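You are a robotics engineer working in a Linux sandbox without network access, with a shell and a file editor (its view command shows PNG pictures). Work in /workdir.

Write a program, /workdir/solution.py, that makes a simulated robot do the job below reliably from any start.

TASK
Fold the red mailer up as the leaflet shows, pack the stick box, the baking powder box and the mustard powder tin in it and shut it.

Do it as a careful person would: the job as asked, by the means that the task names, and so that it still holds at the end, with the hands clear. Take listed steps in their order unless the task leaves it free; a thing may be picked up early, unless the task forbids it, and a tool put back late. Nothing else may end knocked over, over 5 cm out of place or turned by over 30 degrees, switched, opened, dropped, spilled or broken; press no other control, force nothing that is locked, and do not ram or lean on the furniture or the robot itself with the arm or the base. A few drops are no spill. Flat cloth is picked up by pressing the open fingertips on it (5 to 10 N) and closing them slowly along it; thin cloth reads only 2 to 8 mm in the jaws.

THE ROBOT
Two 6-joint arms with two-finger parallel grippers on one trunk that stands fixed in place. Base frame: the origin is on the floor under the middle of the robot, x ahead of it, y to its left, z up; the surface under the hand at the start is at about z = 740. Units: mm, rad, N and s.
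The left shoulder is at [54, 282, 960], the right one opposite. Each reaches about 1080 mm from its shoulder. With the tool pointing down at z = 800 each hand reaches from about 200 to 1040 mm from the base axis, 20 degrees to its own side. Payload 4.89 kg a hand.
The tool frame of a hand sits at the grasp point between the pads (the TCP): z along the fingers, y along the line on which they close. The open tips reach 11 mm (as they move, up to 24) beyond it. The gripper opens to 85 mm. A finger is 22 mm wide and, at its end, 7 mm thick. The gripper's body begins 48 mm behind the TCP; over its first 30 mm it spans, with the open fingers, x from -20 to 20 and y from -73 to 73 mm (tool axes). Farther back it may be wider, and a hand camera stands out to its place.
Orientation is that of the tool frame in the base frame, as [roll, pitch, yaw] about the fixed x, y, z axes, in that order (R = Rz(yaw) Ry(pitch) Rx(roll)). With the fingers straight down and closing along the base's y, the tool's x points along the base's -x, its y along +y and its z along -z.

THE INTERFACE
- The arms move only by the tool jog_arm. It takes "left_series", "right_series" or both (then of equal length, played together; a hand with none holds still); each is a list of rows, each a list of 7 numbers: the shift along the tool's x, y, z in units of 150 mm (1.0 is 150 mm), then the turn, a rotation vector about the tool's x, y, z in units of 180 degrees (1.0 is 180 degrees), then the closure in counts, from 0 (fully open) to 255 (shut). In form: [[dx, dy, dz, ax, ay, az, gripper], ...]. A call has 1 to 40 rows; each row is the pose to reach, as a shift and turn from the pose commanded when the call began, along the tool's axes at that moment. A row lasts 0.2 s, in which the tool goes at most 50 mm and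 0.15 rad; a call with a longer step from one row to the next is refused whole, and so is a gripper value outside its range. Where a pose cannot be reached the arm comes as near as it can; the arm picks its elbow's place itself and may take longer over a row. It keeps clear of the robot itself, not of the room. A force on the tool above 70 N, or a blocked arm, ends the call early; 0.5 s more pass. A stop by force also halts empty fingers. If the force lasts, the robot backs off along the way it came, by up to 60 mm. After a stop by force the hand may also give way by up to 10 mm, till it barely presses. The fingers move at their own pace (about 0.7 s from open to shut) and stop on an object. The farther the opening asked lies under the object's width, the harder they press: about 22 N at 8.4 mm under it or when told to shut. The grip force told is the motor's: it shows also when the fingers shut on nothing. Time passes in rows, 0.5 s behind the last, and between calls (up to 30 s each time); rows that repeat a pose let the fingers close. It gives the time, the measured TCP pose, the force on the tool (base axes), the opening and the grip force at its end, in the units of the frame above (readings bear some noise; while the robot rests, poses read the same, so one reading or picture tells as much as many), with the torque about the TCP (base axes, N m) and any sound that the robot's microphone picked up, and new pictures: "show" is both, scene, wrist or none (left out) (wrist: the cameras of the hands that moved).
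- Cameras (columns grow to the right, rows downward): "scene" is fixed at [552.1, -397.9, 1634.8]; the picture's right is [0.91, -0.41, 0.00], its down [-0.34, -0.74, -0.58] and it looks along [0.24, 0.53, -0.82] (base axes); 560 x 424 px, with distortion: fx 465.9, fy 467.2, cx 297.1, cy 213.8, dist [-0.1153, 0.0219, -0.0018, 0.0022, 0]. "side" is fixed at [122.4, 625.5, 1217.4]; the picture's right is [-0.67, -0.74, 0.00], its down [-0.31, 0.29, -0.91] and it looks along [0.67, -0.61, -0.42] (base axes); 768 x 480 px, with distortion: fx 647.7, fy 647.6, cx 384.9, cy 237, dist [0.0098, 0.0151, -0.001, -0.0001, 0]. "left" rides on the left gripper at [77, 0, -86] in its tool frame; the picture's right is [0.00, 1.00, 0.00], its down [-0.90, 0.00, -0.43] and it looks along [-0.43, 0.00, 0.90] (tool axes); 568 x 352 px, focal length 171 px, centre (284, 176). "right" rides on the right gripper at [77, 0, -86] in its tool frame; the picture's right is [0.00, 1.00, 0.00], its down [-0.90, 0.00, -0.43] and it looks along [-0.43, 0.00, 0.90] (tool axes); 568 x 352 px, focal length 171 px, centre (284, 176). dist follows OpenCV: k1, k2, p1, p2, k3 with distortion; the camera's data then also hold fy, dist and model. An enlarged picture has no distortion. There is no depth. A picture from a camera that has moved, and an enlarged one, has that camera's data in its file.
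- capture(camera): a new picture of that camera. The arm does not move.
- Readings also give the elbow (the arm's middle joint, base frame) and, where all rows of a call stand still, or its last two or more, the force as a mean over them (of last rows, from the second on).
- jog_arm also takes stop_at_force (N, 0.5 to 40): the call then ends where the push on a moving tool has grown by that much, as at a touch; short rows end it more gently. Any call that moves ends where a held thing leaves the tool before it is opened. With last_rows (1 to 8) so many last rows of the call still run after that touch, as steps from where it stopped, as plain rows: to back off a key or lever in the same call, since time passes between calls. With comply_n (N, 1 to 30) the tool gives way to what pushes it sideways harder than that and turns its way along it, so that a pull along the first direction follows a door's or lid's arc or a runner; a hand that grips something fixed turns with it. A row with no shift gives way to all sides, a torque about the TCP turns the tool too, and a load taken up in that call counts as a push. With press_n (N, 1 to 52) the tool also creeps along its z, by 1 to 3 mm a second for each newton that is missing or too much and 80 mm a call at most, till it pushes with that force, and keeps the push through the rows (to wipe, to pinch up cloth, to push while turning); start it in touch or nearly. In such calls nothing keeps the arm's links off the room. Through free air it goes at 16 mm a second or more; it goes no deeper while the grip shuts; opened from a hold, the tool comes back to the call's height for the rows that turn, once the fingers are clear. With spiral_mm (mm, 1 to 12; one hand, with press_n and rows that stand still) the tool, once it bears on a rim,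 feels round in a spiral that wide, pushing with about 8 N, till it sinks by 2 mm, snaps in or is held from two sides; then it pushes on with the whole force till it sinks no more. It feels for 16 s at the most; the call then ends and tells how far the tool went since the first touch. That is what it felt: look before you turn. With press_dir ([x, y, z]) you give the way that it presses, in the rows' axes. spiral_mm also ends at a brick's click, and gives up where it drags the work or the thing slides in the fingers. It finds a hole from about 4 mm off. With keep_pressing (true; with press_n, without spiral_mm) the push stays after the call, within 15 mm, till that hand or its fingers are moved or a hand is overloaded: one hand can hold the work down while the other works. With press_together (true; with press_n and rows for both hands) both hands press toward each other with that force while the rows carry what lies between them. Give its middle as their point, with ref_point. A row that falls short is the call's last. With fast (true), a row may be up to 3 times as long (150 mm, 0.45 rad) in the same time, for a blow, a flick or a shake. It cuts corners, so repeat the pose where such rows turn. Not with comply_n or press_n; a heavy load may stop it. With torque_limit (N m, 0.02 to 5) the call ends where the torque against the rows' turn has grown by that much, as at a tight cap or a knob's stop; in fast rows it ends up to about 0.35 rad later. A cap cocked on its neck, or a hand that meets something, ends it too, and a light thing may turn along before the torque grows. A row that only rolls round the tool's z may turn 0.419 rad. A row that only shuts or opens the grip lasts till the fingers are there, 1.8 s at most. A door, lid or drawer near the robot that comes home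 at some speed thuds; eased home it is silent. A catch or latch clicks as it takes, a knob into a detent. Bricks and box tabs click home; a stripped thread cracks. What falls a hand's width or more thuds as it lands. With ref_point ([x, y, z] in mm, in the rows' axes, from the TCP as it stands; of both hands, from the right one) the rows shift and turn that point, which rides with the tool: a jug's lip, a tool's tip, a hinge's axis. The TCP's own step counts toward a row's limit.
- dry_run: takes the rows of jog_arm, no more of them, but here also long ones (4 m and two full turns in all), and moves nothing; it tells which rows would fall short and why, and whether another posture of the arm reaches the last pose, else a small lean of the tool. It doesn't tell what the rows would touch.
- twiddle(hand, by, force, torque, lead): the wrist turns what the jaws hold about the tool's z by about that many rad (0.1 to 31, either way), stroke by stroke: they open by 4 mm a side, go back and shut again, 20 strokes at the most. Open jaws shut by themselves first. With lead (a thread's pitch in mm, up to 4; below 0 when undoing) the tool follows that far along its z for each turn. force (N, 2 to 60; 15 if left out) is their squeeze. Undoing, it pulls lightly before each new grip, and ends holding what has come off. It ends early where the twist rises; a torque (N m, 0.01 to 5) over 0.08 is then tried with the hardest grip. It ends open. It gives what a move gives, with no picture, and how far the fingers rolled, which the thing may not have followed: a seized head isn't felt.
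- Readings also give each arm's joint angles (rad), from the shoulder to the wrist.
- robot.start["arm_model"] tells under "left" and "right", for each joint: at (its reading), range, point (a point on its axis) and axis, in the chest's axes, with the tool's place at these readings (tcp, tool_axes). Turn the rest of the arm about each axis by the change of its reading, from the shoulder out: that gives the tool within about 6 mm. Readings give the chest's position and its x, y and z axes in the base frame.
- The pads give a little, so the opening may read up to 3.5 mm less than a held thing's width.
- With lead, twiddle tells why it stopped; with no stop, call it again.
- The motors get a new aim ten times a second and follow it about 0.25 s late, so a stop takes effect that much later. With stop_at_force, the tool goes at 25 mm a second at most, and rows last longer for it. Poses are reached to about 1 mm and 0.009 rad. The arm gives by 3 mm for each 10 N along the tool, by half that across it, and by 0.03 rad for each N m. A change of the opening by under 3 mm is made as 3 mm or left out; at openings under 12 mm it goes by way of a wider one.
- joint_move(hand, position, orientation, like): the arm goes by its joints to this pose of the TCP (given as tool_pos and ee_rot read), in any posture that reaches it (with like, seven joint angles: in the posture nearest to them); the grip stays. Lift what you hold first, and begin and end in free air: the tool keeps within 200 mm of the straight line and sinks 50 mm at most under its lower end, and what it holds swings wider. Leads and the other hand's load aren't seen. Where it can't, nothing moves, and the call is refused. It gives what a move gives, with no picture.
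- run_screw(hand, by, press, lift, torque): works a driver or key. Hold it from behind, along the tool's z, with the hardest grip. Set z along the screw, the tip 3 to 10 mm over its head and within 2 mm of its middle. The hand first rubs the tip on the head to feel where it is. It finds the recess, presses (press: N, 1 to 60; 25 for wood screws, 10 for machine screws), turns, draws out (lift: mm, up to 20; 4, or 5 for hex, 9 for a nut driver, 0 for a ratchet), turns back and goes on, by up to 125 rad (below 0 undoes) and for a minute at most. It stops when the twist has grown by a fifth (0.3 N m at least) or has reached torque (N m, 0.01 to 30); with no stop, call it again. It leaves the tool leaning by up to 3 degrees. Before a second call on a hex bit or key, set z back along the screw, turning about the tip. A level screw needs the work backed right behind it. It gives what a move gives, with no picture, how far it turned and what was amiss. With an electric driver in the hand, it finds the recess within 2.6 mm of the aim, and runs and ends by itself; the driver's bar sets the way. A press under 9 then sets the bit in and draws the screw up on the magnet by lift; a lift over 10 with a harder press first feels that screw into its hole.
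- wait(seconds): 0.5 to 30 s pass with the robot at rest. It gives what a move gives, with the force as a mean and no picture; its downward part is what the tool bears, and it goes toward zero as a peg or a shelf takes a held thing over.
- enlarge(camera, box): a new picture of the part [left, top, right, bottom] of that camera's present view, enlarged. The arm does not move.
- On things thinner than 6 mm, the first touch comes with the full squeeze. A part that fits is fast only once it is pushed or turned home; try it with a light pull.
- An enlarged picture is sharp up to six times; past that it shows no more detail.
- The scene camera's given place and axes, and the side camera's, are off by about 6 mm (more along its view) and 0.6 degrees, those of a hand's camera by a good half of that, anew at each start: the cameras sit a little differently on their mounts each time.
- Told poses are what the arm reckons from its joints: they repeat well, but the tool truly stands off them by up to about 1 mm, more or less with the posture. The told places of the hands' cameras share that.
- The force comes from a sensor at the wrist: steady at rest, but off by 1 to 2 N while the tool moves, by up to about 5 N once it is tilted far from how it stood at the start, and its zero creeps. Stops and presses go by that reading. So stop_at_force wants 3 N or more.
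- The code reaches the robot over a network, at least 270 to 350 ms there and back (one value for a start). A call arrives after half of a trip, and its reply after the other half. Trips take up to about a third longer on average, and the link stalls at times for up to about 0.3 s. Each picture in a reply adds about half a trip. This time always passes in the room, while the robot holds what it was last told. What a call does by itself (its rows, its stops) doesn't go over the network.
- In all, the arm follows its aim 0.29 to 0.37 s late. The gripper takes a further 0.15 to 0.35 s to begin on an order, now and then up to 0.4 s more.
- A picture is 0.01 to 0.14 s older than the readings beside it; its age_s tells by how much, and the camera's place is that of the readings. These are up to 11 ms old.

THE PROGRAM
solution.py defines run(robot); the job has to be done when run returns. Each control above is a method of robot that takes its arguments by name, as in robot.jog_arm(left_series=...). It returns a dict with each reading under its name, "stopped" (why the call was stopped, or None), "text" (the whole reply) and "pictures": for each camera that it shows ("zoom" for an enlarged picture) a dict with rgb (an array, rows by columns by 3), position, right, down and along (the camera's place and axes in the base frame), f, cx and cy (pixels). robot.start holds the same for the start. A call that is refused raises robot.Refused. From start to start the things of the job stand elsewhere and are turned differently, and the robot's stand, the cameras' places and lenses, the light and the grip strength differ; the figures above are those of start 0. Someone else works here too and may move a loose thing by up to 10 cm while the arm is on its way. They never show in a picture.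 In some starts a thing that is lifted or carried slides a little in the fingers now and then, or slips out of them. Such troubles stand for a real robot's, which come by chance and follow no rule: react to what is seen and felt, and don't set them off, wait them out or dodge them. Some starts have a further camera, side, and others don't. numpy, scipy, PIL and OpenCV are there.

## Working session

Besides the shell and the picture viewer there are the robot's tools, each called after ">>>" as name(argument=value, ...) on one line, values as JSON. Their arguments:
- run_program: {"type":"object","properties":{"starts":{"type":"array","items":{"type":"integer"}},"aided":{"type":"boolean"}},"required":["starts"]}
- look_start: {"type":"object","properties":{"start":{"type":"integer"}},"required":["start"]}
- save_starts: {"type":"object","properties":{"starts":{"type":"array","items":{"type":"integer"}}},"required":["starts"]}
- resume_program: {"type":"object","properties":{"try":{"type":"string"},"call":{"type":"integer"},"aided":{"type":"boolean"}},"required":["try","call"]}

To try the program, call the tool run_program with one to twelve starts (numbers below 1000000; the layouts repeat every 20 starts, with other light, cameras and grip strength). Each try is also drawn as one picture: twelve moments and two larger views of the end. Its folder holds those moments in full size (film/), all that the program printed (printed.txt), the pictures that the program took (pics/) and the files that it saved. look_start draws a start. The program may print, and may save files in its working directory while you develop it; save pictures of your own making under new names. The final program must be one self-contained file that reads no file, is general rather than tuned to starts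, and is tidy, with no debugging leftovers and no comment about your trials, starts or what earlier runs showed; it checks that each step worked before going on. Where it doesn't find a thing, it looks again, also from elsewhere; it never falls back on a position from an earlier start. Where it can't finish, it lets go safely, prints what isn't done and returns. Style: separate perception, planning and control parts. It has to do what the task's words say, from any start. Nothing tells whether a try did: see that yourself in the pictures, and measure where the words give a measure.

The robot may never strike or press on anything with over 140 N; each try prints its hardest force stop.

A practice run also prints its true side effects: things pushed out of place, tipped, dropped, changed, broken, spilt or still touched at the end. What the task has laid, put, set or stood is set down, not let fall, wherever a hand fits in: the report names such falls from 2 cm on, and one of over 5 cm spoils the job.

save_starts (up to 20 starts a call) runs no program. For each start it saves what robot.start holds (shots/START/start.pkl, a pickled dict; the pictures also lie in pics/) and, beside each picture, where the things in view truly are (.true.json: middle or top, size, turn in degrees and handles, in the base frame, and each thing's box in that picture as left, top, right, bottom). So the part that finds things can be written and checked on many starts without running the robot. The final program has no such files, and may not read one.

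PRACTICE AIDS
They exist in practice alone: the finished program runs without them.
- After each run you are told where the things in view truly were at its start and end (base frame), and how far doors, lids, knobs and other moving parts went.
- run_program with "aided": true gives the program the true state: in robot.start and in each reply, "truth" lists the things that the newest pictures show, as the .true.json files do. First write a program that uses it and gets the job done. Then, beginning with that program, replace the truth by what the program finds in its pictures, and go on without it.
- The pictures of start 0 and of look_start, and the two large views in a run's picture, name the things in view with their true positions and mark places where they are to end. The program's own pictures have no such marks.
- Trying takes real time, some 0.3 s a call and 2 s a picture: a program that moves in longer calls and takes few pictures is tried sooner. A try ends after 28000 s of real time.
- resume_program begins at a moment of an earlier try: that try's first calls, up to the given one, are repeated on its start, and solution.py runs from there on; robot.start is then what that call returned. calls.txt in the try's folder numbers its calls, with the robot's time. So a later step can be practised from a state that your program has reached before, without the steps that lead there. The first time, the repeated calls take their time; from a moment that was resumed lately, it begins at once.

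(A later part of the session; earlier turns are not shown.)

>>> resume_program(try="089_start109", call=239, aided=true)

```text
start 109: the program ran to its end; ended at 862 s after 166 calls; force stops 0; side effects: gift box left side is still touched; gift box left inner is still touched; picture: runs/104_start109/film.png
truly, at the start (base frame, mm): red mailer middle [562.0, -135.0, 741.0], turned -78.0 degrees; stick box middle [509.0, 247.0, 749.0], turned 169.0 degrees; red mailer inside top [566.0, -134.0, 743.0], turned -78.0 degrees; baking powder box middle [665.0, -482.0, 749.0], turned -24.0 degrees; mustard powder tin middle [757.0, -362.0, 749.0], turned 171.0 degrees; red mailer left inner wall middle [521.0, 66.0, 741.0], turned to 0.0 degrees (shut 90.0, open 0.0); red mailer left back ear middle [625.0, 1.0, 741.0], turned to 0.0 degrees (shut 90.0, open 0.0); red mailer left wall top middle [528.0, 31.0, 741.0], turned to 0.0 degrees (shut 90.0, open 0.0); red mailer left outer wall middle [536.0, -5.0, 741.0], turned to -0.0 degrees (shut 90.0, open 0.0); red mailer left lid wing middle [714.0, 11.0, 741.0], turned to 0.0 degrees (shut 90.0, open 0.0); red mailer left front ear middle [451.0, -35.0, 741.0], turned to -0.0 degrees (shut 90.0, open 0.0); red mailer back wall middle [650.0, -117.0, 741.0], turned to -0.0 degrees (shut 90.0, open 0.0); red mailer right inner wall middle [603.0, -336.0, 741.0], turned to 0.0 degrees (shut 90.0, open 0.0); red mailer lid middle [737.0, -99.0, 741.0], turned to -0.0 degrees (shut 90.0, open 0.0); red mailer right wall top middle [596.0, -300.0, 741.0], turned to 0.0 degrees (shut 90.0, open 0.0); red mailer front wall middle [474.0, -153.0, 741.0], turned to 0.0 degrees (shut 90.0, open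 0.0)
truly, at the end (base frame, mm): red mailer middle [567.0, -5.0, 741.0], turned -87.0 degrees; stick box middle [503.0, 327.0, 749.0], turned -180.0 degrees; red mailer inside top [571.0, -5.0, 743.0], turned -87.0 degrees; baking powder box middle [665.0, -482.0, 749.0], turned -24.0 degrees; mustard powder tin middle [765.0, -433.0, 749.0], turned -179.0 degrees; red mailer left wall top middle [562.0, 96.0, 812.0], turned to 6.6 degrees (shut 90.0, open 0.0); red mailer left inner wall middle [563.0, 68.0, 797.0], turned to 119.9 degrees (shut 90.0, open 0.0); red mailer left outer wall middle [562.0, 95.0, 775.0], turned to 87.8 degrees (shut 90.0, open 0.0); red mailer left back ear middle [601.0, 92.0, 778.0], turned to 88.9 degrees (shut 90.0, open 0.0); red mailer left front ear middle [524.0, 89.0, 778.0], turned to 88.9 degrees (shut 90.0, open 0.0); red mailer right lid wing middle [654.0, -113.0, 861.0], turned to -1.4 degrees (shut 90.0, open 0.0); red mailer left lid wing middle [636.0, 110.0, 862.0], turned to 14.1 degrees (shut 90.0, open 0.0); red mailer right back ear middle [610.0, -101.0, 778.0], turned to 82.8 degrees (shut 90.0, open 0.0); red mailer right front ear middle [533.0, -104.0, 778.0], turned to 83.9 degrees (shut 90.0, open 0.0); red mailer back wall middle [630.0, -2.0, 774.0], turned to 77.3 degrees (shut 90.0, open 0.0); red mailer front wall middle [504.0, -8.0, 774.0], turned to 78.7 degrees (shut 90.0, open 0.0)
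truly, parts that move: red mailer left inner wall turns from 90 (shut) to 0 (open) degrees: 0 at the start, 0 to 120.2 on the way, 119.9 at the end; red mailer left back ear turns from 90 (shut) to 0 (open) degrees: 0 at the start, 0 to 89.4 on the way, 88.9 at the end; red mailer left wall top turns from 90 (shut) to 0 (open) degrees: 0 at the start, 0 to 6.7 on the way, 6.6 at the end; red mailer left outer wall turns from 90 (shut) to 0 (open) degrees: -0 at the start, -0 to 88.7 on the way, 87.8 at the end; red mailer left lid wing turns from 90 (shut) to 0 (open) degrees: 0 at the start, -2.4 to 28.8 on the way, 14.1 at the end; red mailer left front ear turns from 90 (shut) to 0 (open) degrees: -0 at the start, -0 to 89.4 on the way, 88.9 at the end; red mailer back wall turns from 90 (shut) to 0 (open) degrees: -0 at the start, -0 to 77.3 on the way, 77.3 at the end; red mailer right inner wall turns from 90 (shut) to 0 (open) degrees: 0 at the start, 0 to 0 on the way, 0 at the end
no right front ear
no right back ear
no right front ear
no right back ear
(139, 129, 0, 0) w 79>30 | 78 76 83 83 -> 78 74 82 83 | plan 81.4 z 115.5 80.2 80.2 F 2 moved [-0. -0.]
(139, 129, 3, 0) w 79>31 | 78 76 82 83 -> 82 90 81 85 | plan 81.4 z 81.8 79.9 79.9 F 18 moved [-0. -0.]
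(139, 129, -3, 0) w 79>31 | 79 76 81 83 -> 90 87 85 83 | plan 81.4 z 76.2 67.0 67.0 F 11 moved [0.8 8.1]
(139, 129, 0, -3) w 79>30 | 78 76 84 83 -> 90 85 87 83 | plan 81.4 z 79.3 68.3 68.3 F 10 moved [-0.1  7.4]
(139, 129, 0, 3) w 79>30 | 78 76 84 83 -> 85 88 85 83 | plan 81.4 z 79.7 78.1 78.1 F 18 moved [-0. -1.]
(139, 129, 5, 0) w 79>30 | 79 76 84 83 -> 78 90 82 82 | plan 81.4 z 82.6 82.1 82.1 F 20 moved [0. 0.]
(139, 129, -5, 0) w 79>30 | 78 77 82 83 -> 90 88 85 83 | plan 81.4 z 76.1 66.8 66.8 F 11 moved [0.1 3.7]
(139, 129, 0, 0) w 79>30 | 79 77 84 83 -> 82 90 84 83 | plan 81.4 z 81.1 79.5 79.5 F 21 moved [-0.1 -1. ]
```

```bash
cd /workdir && ls src && wc -l src/*
```

```text
a_geometry.py
b_mailer.py
c_arm.py
d_perception.py
e_planning.py
f_control.py
g_job.py
  105 src/a_geometry.py
  173 src/b_mailer.py
   96 src/c_arm.py
  296 src/d_perception.py
  416 src/e_planning.py
  390 src/f_control.py
  535 src/g_job.py
 2011 total
```

```bash
cd /workdir && cat src/g_job.py | head -420
```

```text
# ======================================================================================
# The job
# ======================================================================================
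# Each step goes by the measured state, skips what is done and raises Trouble where it didn't work, so it can be run again.

def find_everything(bench):
    views = bench.survey()
    for offset in (-70, 70, None):
        bench.table = Table(views, TABLE_LEVEL)
        cover, bench.mailer = bench.table.find_blank()
        if cover > 0.5:
            break
        require(offset, "the mailer isn't to be found")
        views = bench.survey(offset)
    bench.table.find_leaflet(bench.mailer)
    for hand in bench.arms:
        bench.calibrate(hand)
    for view in views:
        view.correct(bench.errors[view.hand])
    for thing in THINGS:
        bench.search(thing, views)


def park(bench, thing, span):
    """Carry a thing, low over the table, to a spot outside a span."""
    def plan(hand):
        return plan_parking(bench.arms[hand], bench.table, bench.mailer, bench.others(thing), thing, bench.things[thing], span)

    bench.find(thing)
    hand, grip = bench.pick(thing, lambda hand: plan(hand)[0])
    _, spot, put = plan(hand)
    bench.carry(hand, grip.width, *bench.hands.route(hand, shifted(put, 15 * EZ), grip.p[2] + CARRYING_HEIGHT))
    bench.lower(hand, put)
    bench.things[thing] = spot
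    bench.release(hand)


def clear_the_way(bench):
    span = working_span(bench.mailer, working_frame(bench.table), bench.table)
    for thing in sorted(THINGS, key=lambda thing: -abs(bench.things[thing].origin[1])):
        if intrusion(thing, bench.things[thing], span) > 8:
            park(bench, thing, span)


def pry(bench, hand, flap, side, camera=1):
    """Raise a flat flap by friction on its cut edge and crease it over, while the other hand holds the card down."""
    hands = bench.hands
    up, clear, over, off = ([bench.placed(pose, side) for pose in way] for way in prying(flap, camera))
    inward = bench.mailer.frame.R @ (PANELS[flap.name].outward * (-side, -1, 0))
    start = shifted(up[0], -5 * inward)
    bench.travel(hand, shifted(start, 60 * EZ))
    if bench.angle(flap.name, side) < 14:
        hands.move(hand, shifted(start, 6 * EZ))
        hands.move(hand, shifted(start, -5 * EZ), step=1, stop_at_force=4)
        for newtons in (*range(6, flap.push - 3, 8), flap.push):
            hands.press(hand, newtons, inward)
            require((hands.aim[hand].p - start.p) @ inward < 35, "the fingers found no hold on the card's edge")
        edge = hands.aim[hand]
        hands.move(hand, *[shifted(edge, pose.p - up[0].p) for pose in up[1:]],
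                   press_n=flap.push, press_dir=list(map(float, inward @ edge.R)))
        hands.move(hand, *clear, step=6)
    hands.move(hand, *over, step=6)
    hands.move(hand, *off, step=15)
    bench.expect(flap_angles(flap, flap.rest), side)
    bench.look(hand, [sided(flap.name, side)])
    require(raised(bench, flap, side), "a flap didn't come up")


def raised(bench, flap, side):
    return sum(bench.angle(name, side) for name in flap_angles(flap, 0)) > flap.rest - 17


def raise_a_flap(bench, flaps):
    """See that one of these flaps stands up from the blank, wherever that lies; returns the flap and its side."""
    for flap, side in flaps:
        if raised(bench, flap, side):
            return flap, side
    flap, side, hand, camera, R = plan_prying(bench.arms, bench.table, bench.mailer.frame, flaps)
    bench.rest(hand)
    planned_at = bench.mailer.frame
    bench.hold_down(other(hand), flap, bench.placed(standing(flap.anchor, R, 5), side), flap.press)
    bench.look(hand)
    require(apart(planned_at, bench.mailer.frame) < 15, "the blank has moved")
    pry(bench, hand, flap, side, camera)
    return flap, side


def place_the_blank(bench):
    """Draw the blank by a raised flap to where both arms can fold it."""
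    goal = working_frame(bench.table)
    for _ in range(5):
        if apart(bench.mailer.frame, goal) < 20:
            return
        flap, side = raise_a_flap(bench, list(product((FRONT_FLAP, WING_FLAP), (1, -1))))
        hand, camera, frames = plan_drag(bench.arms, bench.table, bench.mailer, goal, flap, side)
        bench.release(hand)
        bench.rest(other(hand))
        bench.look(hand, [sided(flap.name, side)])
        require(apart(frames[0], bench.mailer.frame) < 30, "the blank has moved")
        way = [mirrored(pose, side) for pose in handle_grip(flap, camera)]
        bench.travel(hand, bench.placed(way[0]))
        bench.hands.move(hand, *map(bench.placed, way[1:]), step=15)
        bench.pinch(hand, "raised flap", 1, 9)
        eased = shifted(way[-1], EZ * np.clip(0.3 * bench.hands.force(hand)[2], 0, 4), 0)
        bench.hands.move(hand, *[frame.pose(eased) for frame in frames], step=12, turn=0.06)
        bench.mailer = Mailer(frames[-1], bench.mailer.angles)
        bench.hands.move(hand, *map(bench.placed, way[::-1]), step=10)
        bench.look(hand, [sided(flap.name, side)], 25)
    raise Trouble("the blank doesn't come to its place")


def hold_side(bench, side):
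    """Hold the blank down by the flat side panel opposite the hand that works."""
    pose = bench.placed(standing((-200, 0), leaning(25, 180, FRONT), 5), side)
    if bench.hold_down(HANDS[-side], "side panel", pose, 30):
        bench.look(HANDS[side])


def crease(bench, side, pushing, angles, entry, back, step=8):
    """Get behind a flap by way of the entry offsets, push it from the first angle to the second, and let it return to the third."""
    first, most, last = angles
    bench.reach(side, shifted(pushing(first), entry[0]))
    bench.work(side, [shifted(pushing(first), entry[1]), pushing(first)], step=20)
    bench.work(side, map(pushing, np.linspace(first, most, 24)), step=step)
    bench.work(side, map(pushing, np.linspace(most, last, 10)), step=2 * step)
    bench.draw_back(HANDS[side], back)


def lift_the_lid(bench, side):
    """Crease the back wall's fold by lifting the lid by its raised wing."""
    hand = HANDS[side]
    bench.hold_down(other(hand), "base", bench.placed(standing((-30, -10), leaning(35, 180, FRONT), 5), side), 30)
    bench.look(hand, [sided(WING, side)])
    back, wing = bench.angle("back"), bench.angle(WING, side)
    bench.reach(side, wing_grip(back, wing, 85, 40))
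    bench.work(side, [wing_grip(back, wing, 27, 40), wing_grip(back, wing)], step=20)
    bench.pinch(hand, "wing", 1, 6)
    bench.work(side, [wing_grip(angle, wing) for angle in np.linspace(back, 70, 16)], step=10)
    bench.work(side, [wing_grip(angle, wing) for angle in np.linspace(70, 35, 6)], step=20)
    bench.draw_back(hand, 60, 40)
    bench.expect({"back": 32})
    bench.look(hand, ["back", sided(WING, side)])
    require(bench.angle("back") > 22, "the lid didn't come up")


def raise_the_walls(bench):
    raise_a_flap(bench, [(FRONT_FLAP, 1), (FRONT_FLAP, -1)])
    side = 1 if bench.angle("back") > 22 else raise_a_flap(bench, [(WING_FLAP, 1), (WING_FLAP, -1)])[1]
    if bench.angle("back") <= 22:
        lift_the_lid(bench, side)
    if bench.angle("back") < 66:
        hold_side(bench, side)
        crease(bench, side, pushing_back_wall, (20, 165, 65), (vec(110, 0, 20), vec(90, 0, 0)), 130, 15)
        bench.expect({"back": 77})
        bench.look(HANDS[side], ["back", "front", sided(WING, side)])
        require(bench.angle("back") >= 66, "the back wall doesn't stay up")
    if bench.angle("front") < 68:
        hold_side(bench, side)
        crease(bench, side, pushing_front_wall, (bench.angle("front") - 20, 160, 65), (vec(0, -40, 30), vec(0, -25, 5)), 70)
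        bench.expect({"front": 78})
        bench.look(HANDS[side], ["front", "back"])
        require(bench.angle("front") >= 68, "the front wall doesn't stay up")


def turn_in_the_ears(bench):
    for side in (1, -1):
        ears = [ear for ear in (FRONT_EAR, BACK_EAR) if bench.angle(ear, side) < 72]
        if ears:
            hold_side(bench, side)
            for ear in ears:
                crease(bench, side, partial(pushing_ear, ear), (-25, 168, 70), (vec(90, 0, 50), vec(45, 0, 5)), 130)
                bench.expect({ear: 85}, side)
            bench.look(HANDS[side], ["front", "back"] + [sided(ear, side) for ear in ears])
            require(all(bench.angle(ear, side) >= 72 for ear in ears), "an ear doesn't stay in")


def hold_ears(bench, side):
    """Press on the ears of a side, which sets the front and back wall upright for the other side's inner wall."""
    hand, hands = HANDS[side], bench.hands
    for _ in range(3):
        bench.look(hand, ["front", "back"])
        poses = [on_ears(*walls) for walls in np.linspace((bench.angle("front"), bench.angle("back")), (90, 90), 5)]
        bench.reach(side, shifted(poses[0], 45 * EZ))
        bench.holds[hand] = Hold("ears", None, 60, 60)
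        bench.work(side, [shifted(poses[0], 14 * EZ)])
        bench.work(side, [shifted(poses[0], -16 * EZ)], step=3, stop_at_force=4)
        for a, b in zip(poses, poses[1:]):
            hands.press(hand, 8, rows=3)
            hands.press(hand, 8, rows=2, width=b.width, by=(bench.placed(b, side).p - bench.placed(a, side).p) * (1, 1, 0))
        hands.press(hand, 20, rows=6, keep_pressing=True)
        if abs(hands.aim[hand].p[2] - bench.placed(poses[-1], side).p[2] + 3) < 6:
            return
    raise Trouble("the fingers find no hold on the ears")


def locked(bench, side):
    return side in bench.latched and abs(bench.angle(OUTER, side) - 90) < 12


def clear_the_wing(bench, side):
    """Bend a wing and the lid back, out of the way of the inner wall and of the hand that folds it."""
    def bend_back(pushing, name, angles, rest):
        crease(bench, side, partial(pushing, bench.mailer.angles), angles, (vec(0, -20, 60), vec(0, -10, 25)), 70, 12)
        bench.expect({name: rest}, side)
        bench.look(HANDS[side], ["back", "lid", sided(WING, side)])

    upright = locked(bench, -side)
    if bench.angle(WING, side) > (22 if upright else 65):
        bend_back(bending_wing, WING, (bench.angle(WING, side) + 20, -55, 10), 0)
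    if upright and wing_room(bench.mailer.angles, side) < 3:
        lid = bench.angle("lid")
        most = 2 * min(lid, 0) - 1.5 * max(bench.angle(WING, side), 0) - 24
        bend_back(bending_lid, "lid", (lid + 12, most, lid + 5), most / 2 + 8)
        require(wing_room(bench.mailer.angles, side) > 1, "a wing stays in the way")


def raise_outer_wall(bench, side):
    """Lift the outer wall by the raised inner wall."""
    hand = HANDS[side]
    if not raised(bench, INNER_FLAP, side):
        pry(bench, hand, INNER_FLAP, side)
    bench.reach(side, inner_wall_grip(0, 75, 110, 40))
    bench.work(side, [inner_wall_grip(0, 75, width=40)], step=20)
    bench.pinch(hand, "inner wall", 1, 6)
    bench.work(side, [inner_wall_grip(outer, 75 + outer / 4) for outer in range(11, 89, 11)], step=20, stop_at_force=30)
    bench.work(side, [inner_wall_grip(outer, 75 + outer / 4) for outer in (65, 50)], step=20)
    bench.draw_back(hand, 45, 50)
    bench.expect(side_angles(38, 87, 6), side)
    bench.look(hand, [sided(OUTER, side), sided(INNER, side)])
    require(bench.angle(OUTER, side) >= 28, "the outer wall doesn't stay up")


def roll_inner_wall(bench, side):
    """Roll the inner wall over the ears, till it is pinched against the outer wall."""
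    hand = HANDS[side]
    if bench.angle(OUTER, side) > 72:
        keys, entry = [(90, 205), (90, 215)], (vec(10, 0, 70), vec(4, 0, 25))
    else:
        keys, entry = [(45, 138), (70, 158), (90, 180), (90, 200), (90, 215)], (vec(70, 0, 15), 45 * EX)
    start = rolling(*keys[0])
    bench.reach(side, shifted(start, entry[0]))
    bench.work(side, [shifted(start, entry[1]), start], step=12)
    bench.holds[hand] = Hold("rolled wall", 55, 80, 0)
    bench.work(side, [rolling(*row) for row in stages(keys, 4)], step=12)
    bench.expect({**side_angles(90, 213, 7), FRONT_EAR: 90, BACK_EAR: 90}, side)
    if not locked(bench, -side):
        hold_ears(bench, -side)
    bench.work(side, [rolling(*row) for row in stages([(90, 215), (90, 235), (90, 250), (90, 260)], 4)], step=12)
    bench.work(side, [locking(28, bench.hands.aim[hand].width)])
    bench.pinch(hand, "doubled wall", 6, 14)


def palm_on_wall(bench, side):
    bench.hands.set_opening(HANDS[side], 15)
    bench.work(side, [locking(13, 15)], step=5)


def palm_off(bench, hand):
    bench.hands.move(hand, shifted(bench.hands.aim[hand], 10 * EZ))
    bench.hands.sync(hand)
    bench.release(hand)


def press_tabs_home(bench, side, clicks):
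    """Press on the doubled wall with the palm while the fingers loosen, till so many clicks have been heard."""
    hand, hands = HANDS[side], bench.hands
    if bench.holds_by(other(hand), "ears"):
        bench.release(other(hand))
    palm_on_wall(bench, side)
    for _ in range(5):
        hands.press(hand, 12)
        hands.press(hand, 12, width=0)
        hands.press(hand, 50, rows=6)
        cut_short = hands.press(hand, 50, rows=9, width=16)
        if cut_short:
            hands.press(hand, 45, rows=8, width=16)
        if hands.clicks >= clicks:
            bench.latched.add(side)
            bench.expect(WALLS_UP, side)
            break
    palm_off(bench, hand)


def press_again(bench, side):
    """Seat the side that was folded first, now that the ears under it lie level."""
    palm_on_wall(bench, side)
    bench.hands.press(HANDS[side], 12)
    bench.hands.press(HANDS[side], 50, rows=8)
    palm_off(bench, HANDS[side])


def check_side(bench, side):
    """Look at a side wall after the press. Where its tabs didn't click, it either stands wedged or has sprung back."""
    if side not in bench.latched:
        bench.expect(side_angles(90, 235, 65), side)
    sprung = bench.mailer.folded({sided(name, side): angle for name, angle in side_angles(57, 174, 40).items()})
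    bench.look(HANDS[side], ["front", "back", *(sided(name, side) for name in (WING, OUTER, INNER))], 12, [sprung])
    require(locked(bench, side), "the side wall's tabs didn't go home")
    bench.expect({TOP: 90, INNER: 90}, side)


def fold_side(bench, side):
    """Raise the outer wall, roll the inner wall over the ears and press its tabs into the slots."""
    if locked(bench, side):
        return
    hand = HANDS[side]
    if locked(bench, -side):
        bench.hold_wall(-side, standing((EAR_X, -5), leaning(30, -90, FRONT), 35, 10))
    else:
        inside = standing(INNER_FLAP.anchor, leaning(15, 205, heading(220)), 5)
        bench.hold_down(other(hand), "inside", bench.placed(inside, side), INNER_FLAP.press, 120)
    bench.look(hand, ["front", "back", sided(WING, side), sided(OUTER, side)])
    if locked(bench, side):
        return
    bench.latched.discard(side)
    clear_the_wing(bench, side)
    if bench.angle(OUTER, side) < 28:
        raise_outer_wall(bench, side)
    clicks = bench.hands.clicks + 2
    roll_inner_wall(bench, side)
    press_tabs_home(bench, side, clicks)
    check_side(bench, side)
    if bench.holds_by(other(hand), "wall"):
        press_again(bench, -side)


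def fold_the_sides(bench):
    for side in sorted((1, -1), key=lambda side: -bench.angle(WING, side)):
        fold_side(bench, side)


def fold_wings_and_tuck(bench):
    fold_the_sides(bench)
    for side in (-1, 1):
        if bench.angle(WING, side) < 80:
            bench.release(HANDS[side])
            bench.hold_wall(-side, wall_grip(30))
            bench.look(HANDS[side], [sided(WING, side), "lid"])
            pushing, first = partial(pushing_wing, bench.angle("lid")), bench.angle(WING, side) - 18
            crease(bench, side, pushing, (first, 182, 80), np.outer((-50, -25), pushing(first).R[:, 2]), 60, 12)
            bench.expect({WING: 91}, side)
            bench.look(HANDS[side], [sided(WING, side), "lid"])
            require(bench.angle(WING, side) >= 80, "a wing doesn't stay in")
    if bench.angle("tuck") < 30 or bench.angle("lid") > -26:
        bench.release("right")
        if bench.hold_wall(-1, wall_grip(30)):
            bench.look("right", ["lid", "tuck"])
        now = bench.angle("lid"), bench.angle("tuck")
        bench.reach(1, tuck_grip(*now, 115, 50))
        bench.work(1, [tuck_grip(*now, width=50)], step=20)
        bench.pinch("right", "tuck flap", 1, 6)
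        bench.work(1, [tuck_grip(*row) for row in stages([now, (-72, 88), (-36, 44)], 10)], step=12)
        bench.draw_back("right", 60, 50)
        bench.expect({"lid": -35, "tuck": 44})
        bench.look("right", ["lid", "tuck"])
        require(bench.angle("tuck") >= 30 and bench.angle("lid") <= -26, "the lid doesn't stay back")


def look_inside(bench, hand, thing):
    """Measure the box from above; returns the place in its frame where a thing lies in it, or None."""
    bench.rest(other(hand))
    for pose in OVERHEAD:
        bench.travel(hand, bench.placed(pose))
        view = bench.view(hand, around(bench.mailer.frame.point([(0, 0, 0), (0, 0, 70)]), 125))
        if not bench.locate(view):
            bench.look(hand, wander=25)
        frame = bench.mailer.frame
        for overlap, at in find_thing(view, thing, TABLE_LEVEL + CARD):
            if overlap > 0.72 and over_the_base(frame, at):
                bench.things[thing] = at
                return Frame(frame.local(at.origin), at.yaw - frame.yaw)
    return None


def leave_in_the_box(bench, hand, put):
    bench.hands.set_opening(hand, put.width + 5)
    del bench.holds[hand]
    bench.hands.move(hand, bench.placed(shifted(put, 95 * EZ, put.width + 5)), step=15)


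def put_in(bench, packing):
    thing, hands, put = packing.thing, bench.hands, packing_grip(packing, packing.spot)

    def plan(hand):
        return plan_packing_grip(bench.arms[hand], bench.table, bench.mailer, bench.others(thing), packing, bench.things[thing])

    bench.find(thing)
    if not plan(bench.hand_for(thing)):
        park(bench, thing, WORKING_SPAN)
    hand, grip = bench.pick(thing, plan)
    bench.look(other(hand))
    bench.rest(other(hand))
    way = [bench.placed(pose) for pose in way_in(packing, bench.arms[hand].inward)]
    bench.carry(hand, grip.width, *hands.route(hand, way[0], grip.p[2] + CARRYING_HEIGHT), *way[1:])
    if bench.lower(hand, bench.placed(put)) > 15:
        bench.carry(hand, grip.width, *way[::-1])
        bench.carry(hand, grip.width, *hands.route(hand, shifted(grip, CARRYING_HEIGHT * EZ)))
        raise Trouble(f"the {thing.name} doesn't go into the box")
    leave_in_the_box(bench, hand, put)
    return hand


def put_right(bench, hand, packing, at):
    """Grip a thing that has come to lie off its spot in the box, and shift it there."""
    take, put = packing_grip(packing, at.origin), packing_grip(packing, packing.spot)
    bench.travel(hand, bench.placed(shifted(opened(take, 8), 95 * EZ)))
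    bench.grip(hand, packing.thing, bench.placed(take), 8)
    bench.carry(hand, put.width, bench.placed(shifted(take, 4 * EZ)), bench.placed(shifted(put, 4 * EZ)))
    bench.lower(hand, bench.placed(put))
    leave_in_the_box(bench, hand, put)


def push_home(bench, hand, push, at):
    start = max(push.start, at.origin @ push.way - push.gap - 6)
    bench.travel(hand, bench.placed(pushing_thing(push, at.origin, start, 105)))
    poses = [pushing_thing(push, at.origin, along) for along in (start, push.goal - push.gap, push.goal - push.gap - 4)]
    bench.hands.move(hand, bench.placed(shifted(poses[0], 16 * EZ)), step=15)
    require(not bench.hands.move(hand, bench.placed(poses[0]), step=6, stop_at_force=5), "the fingers don't fit in")
```

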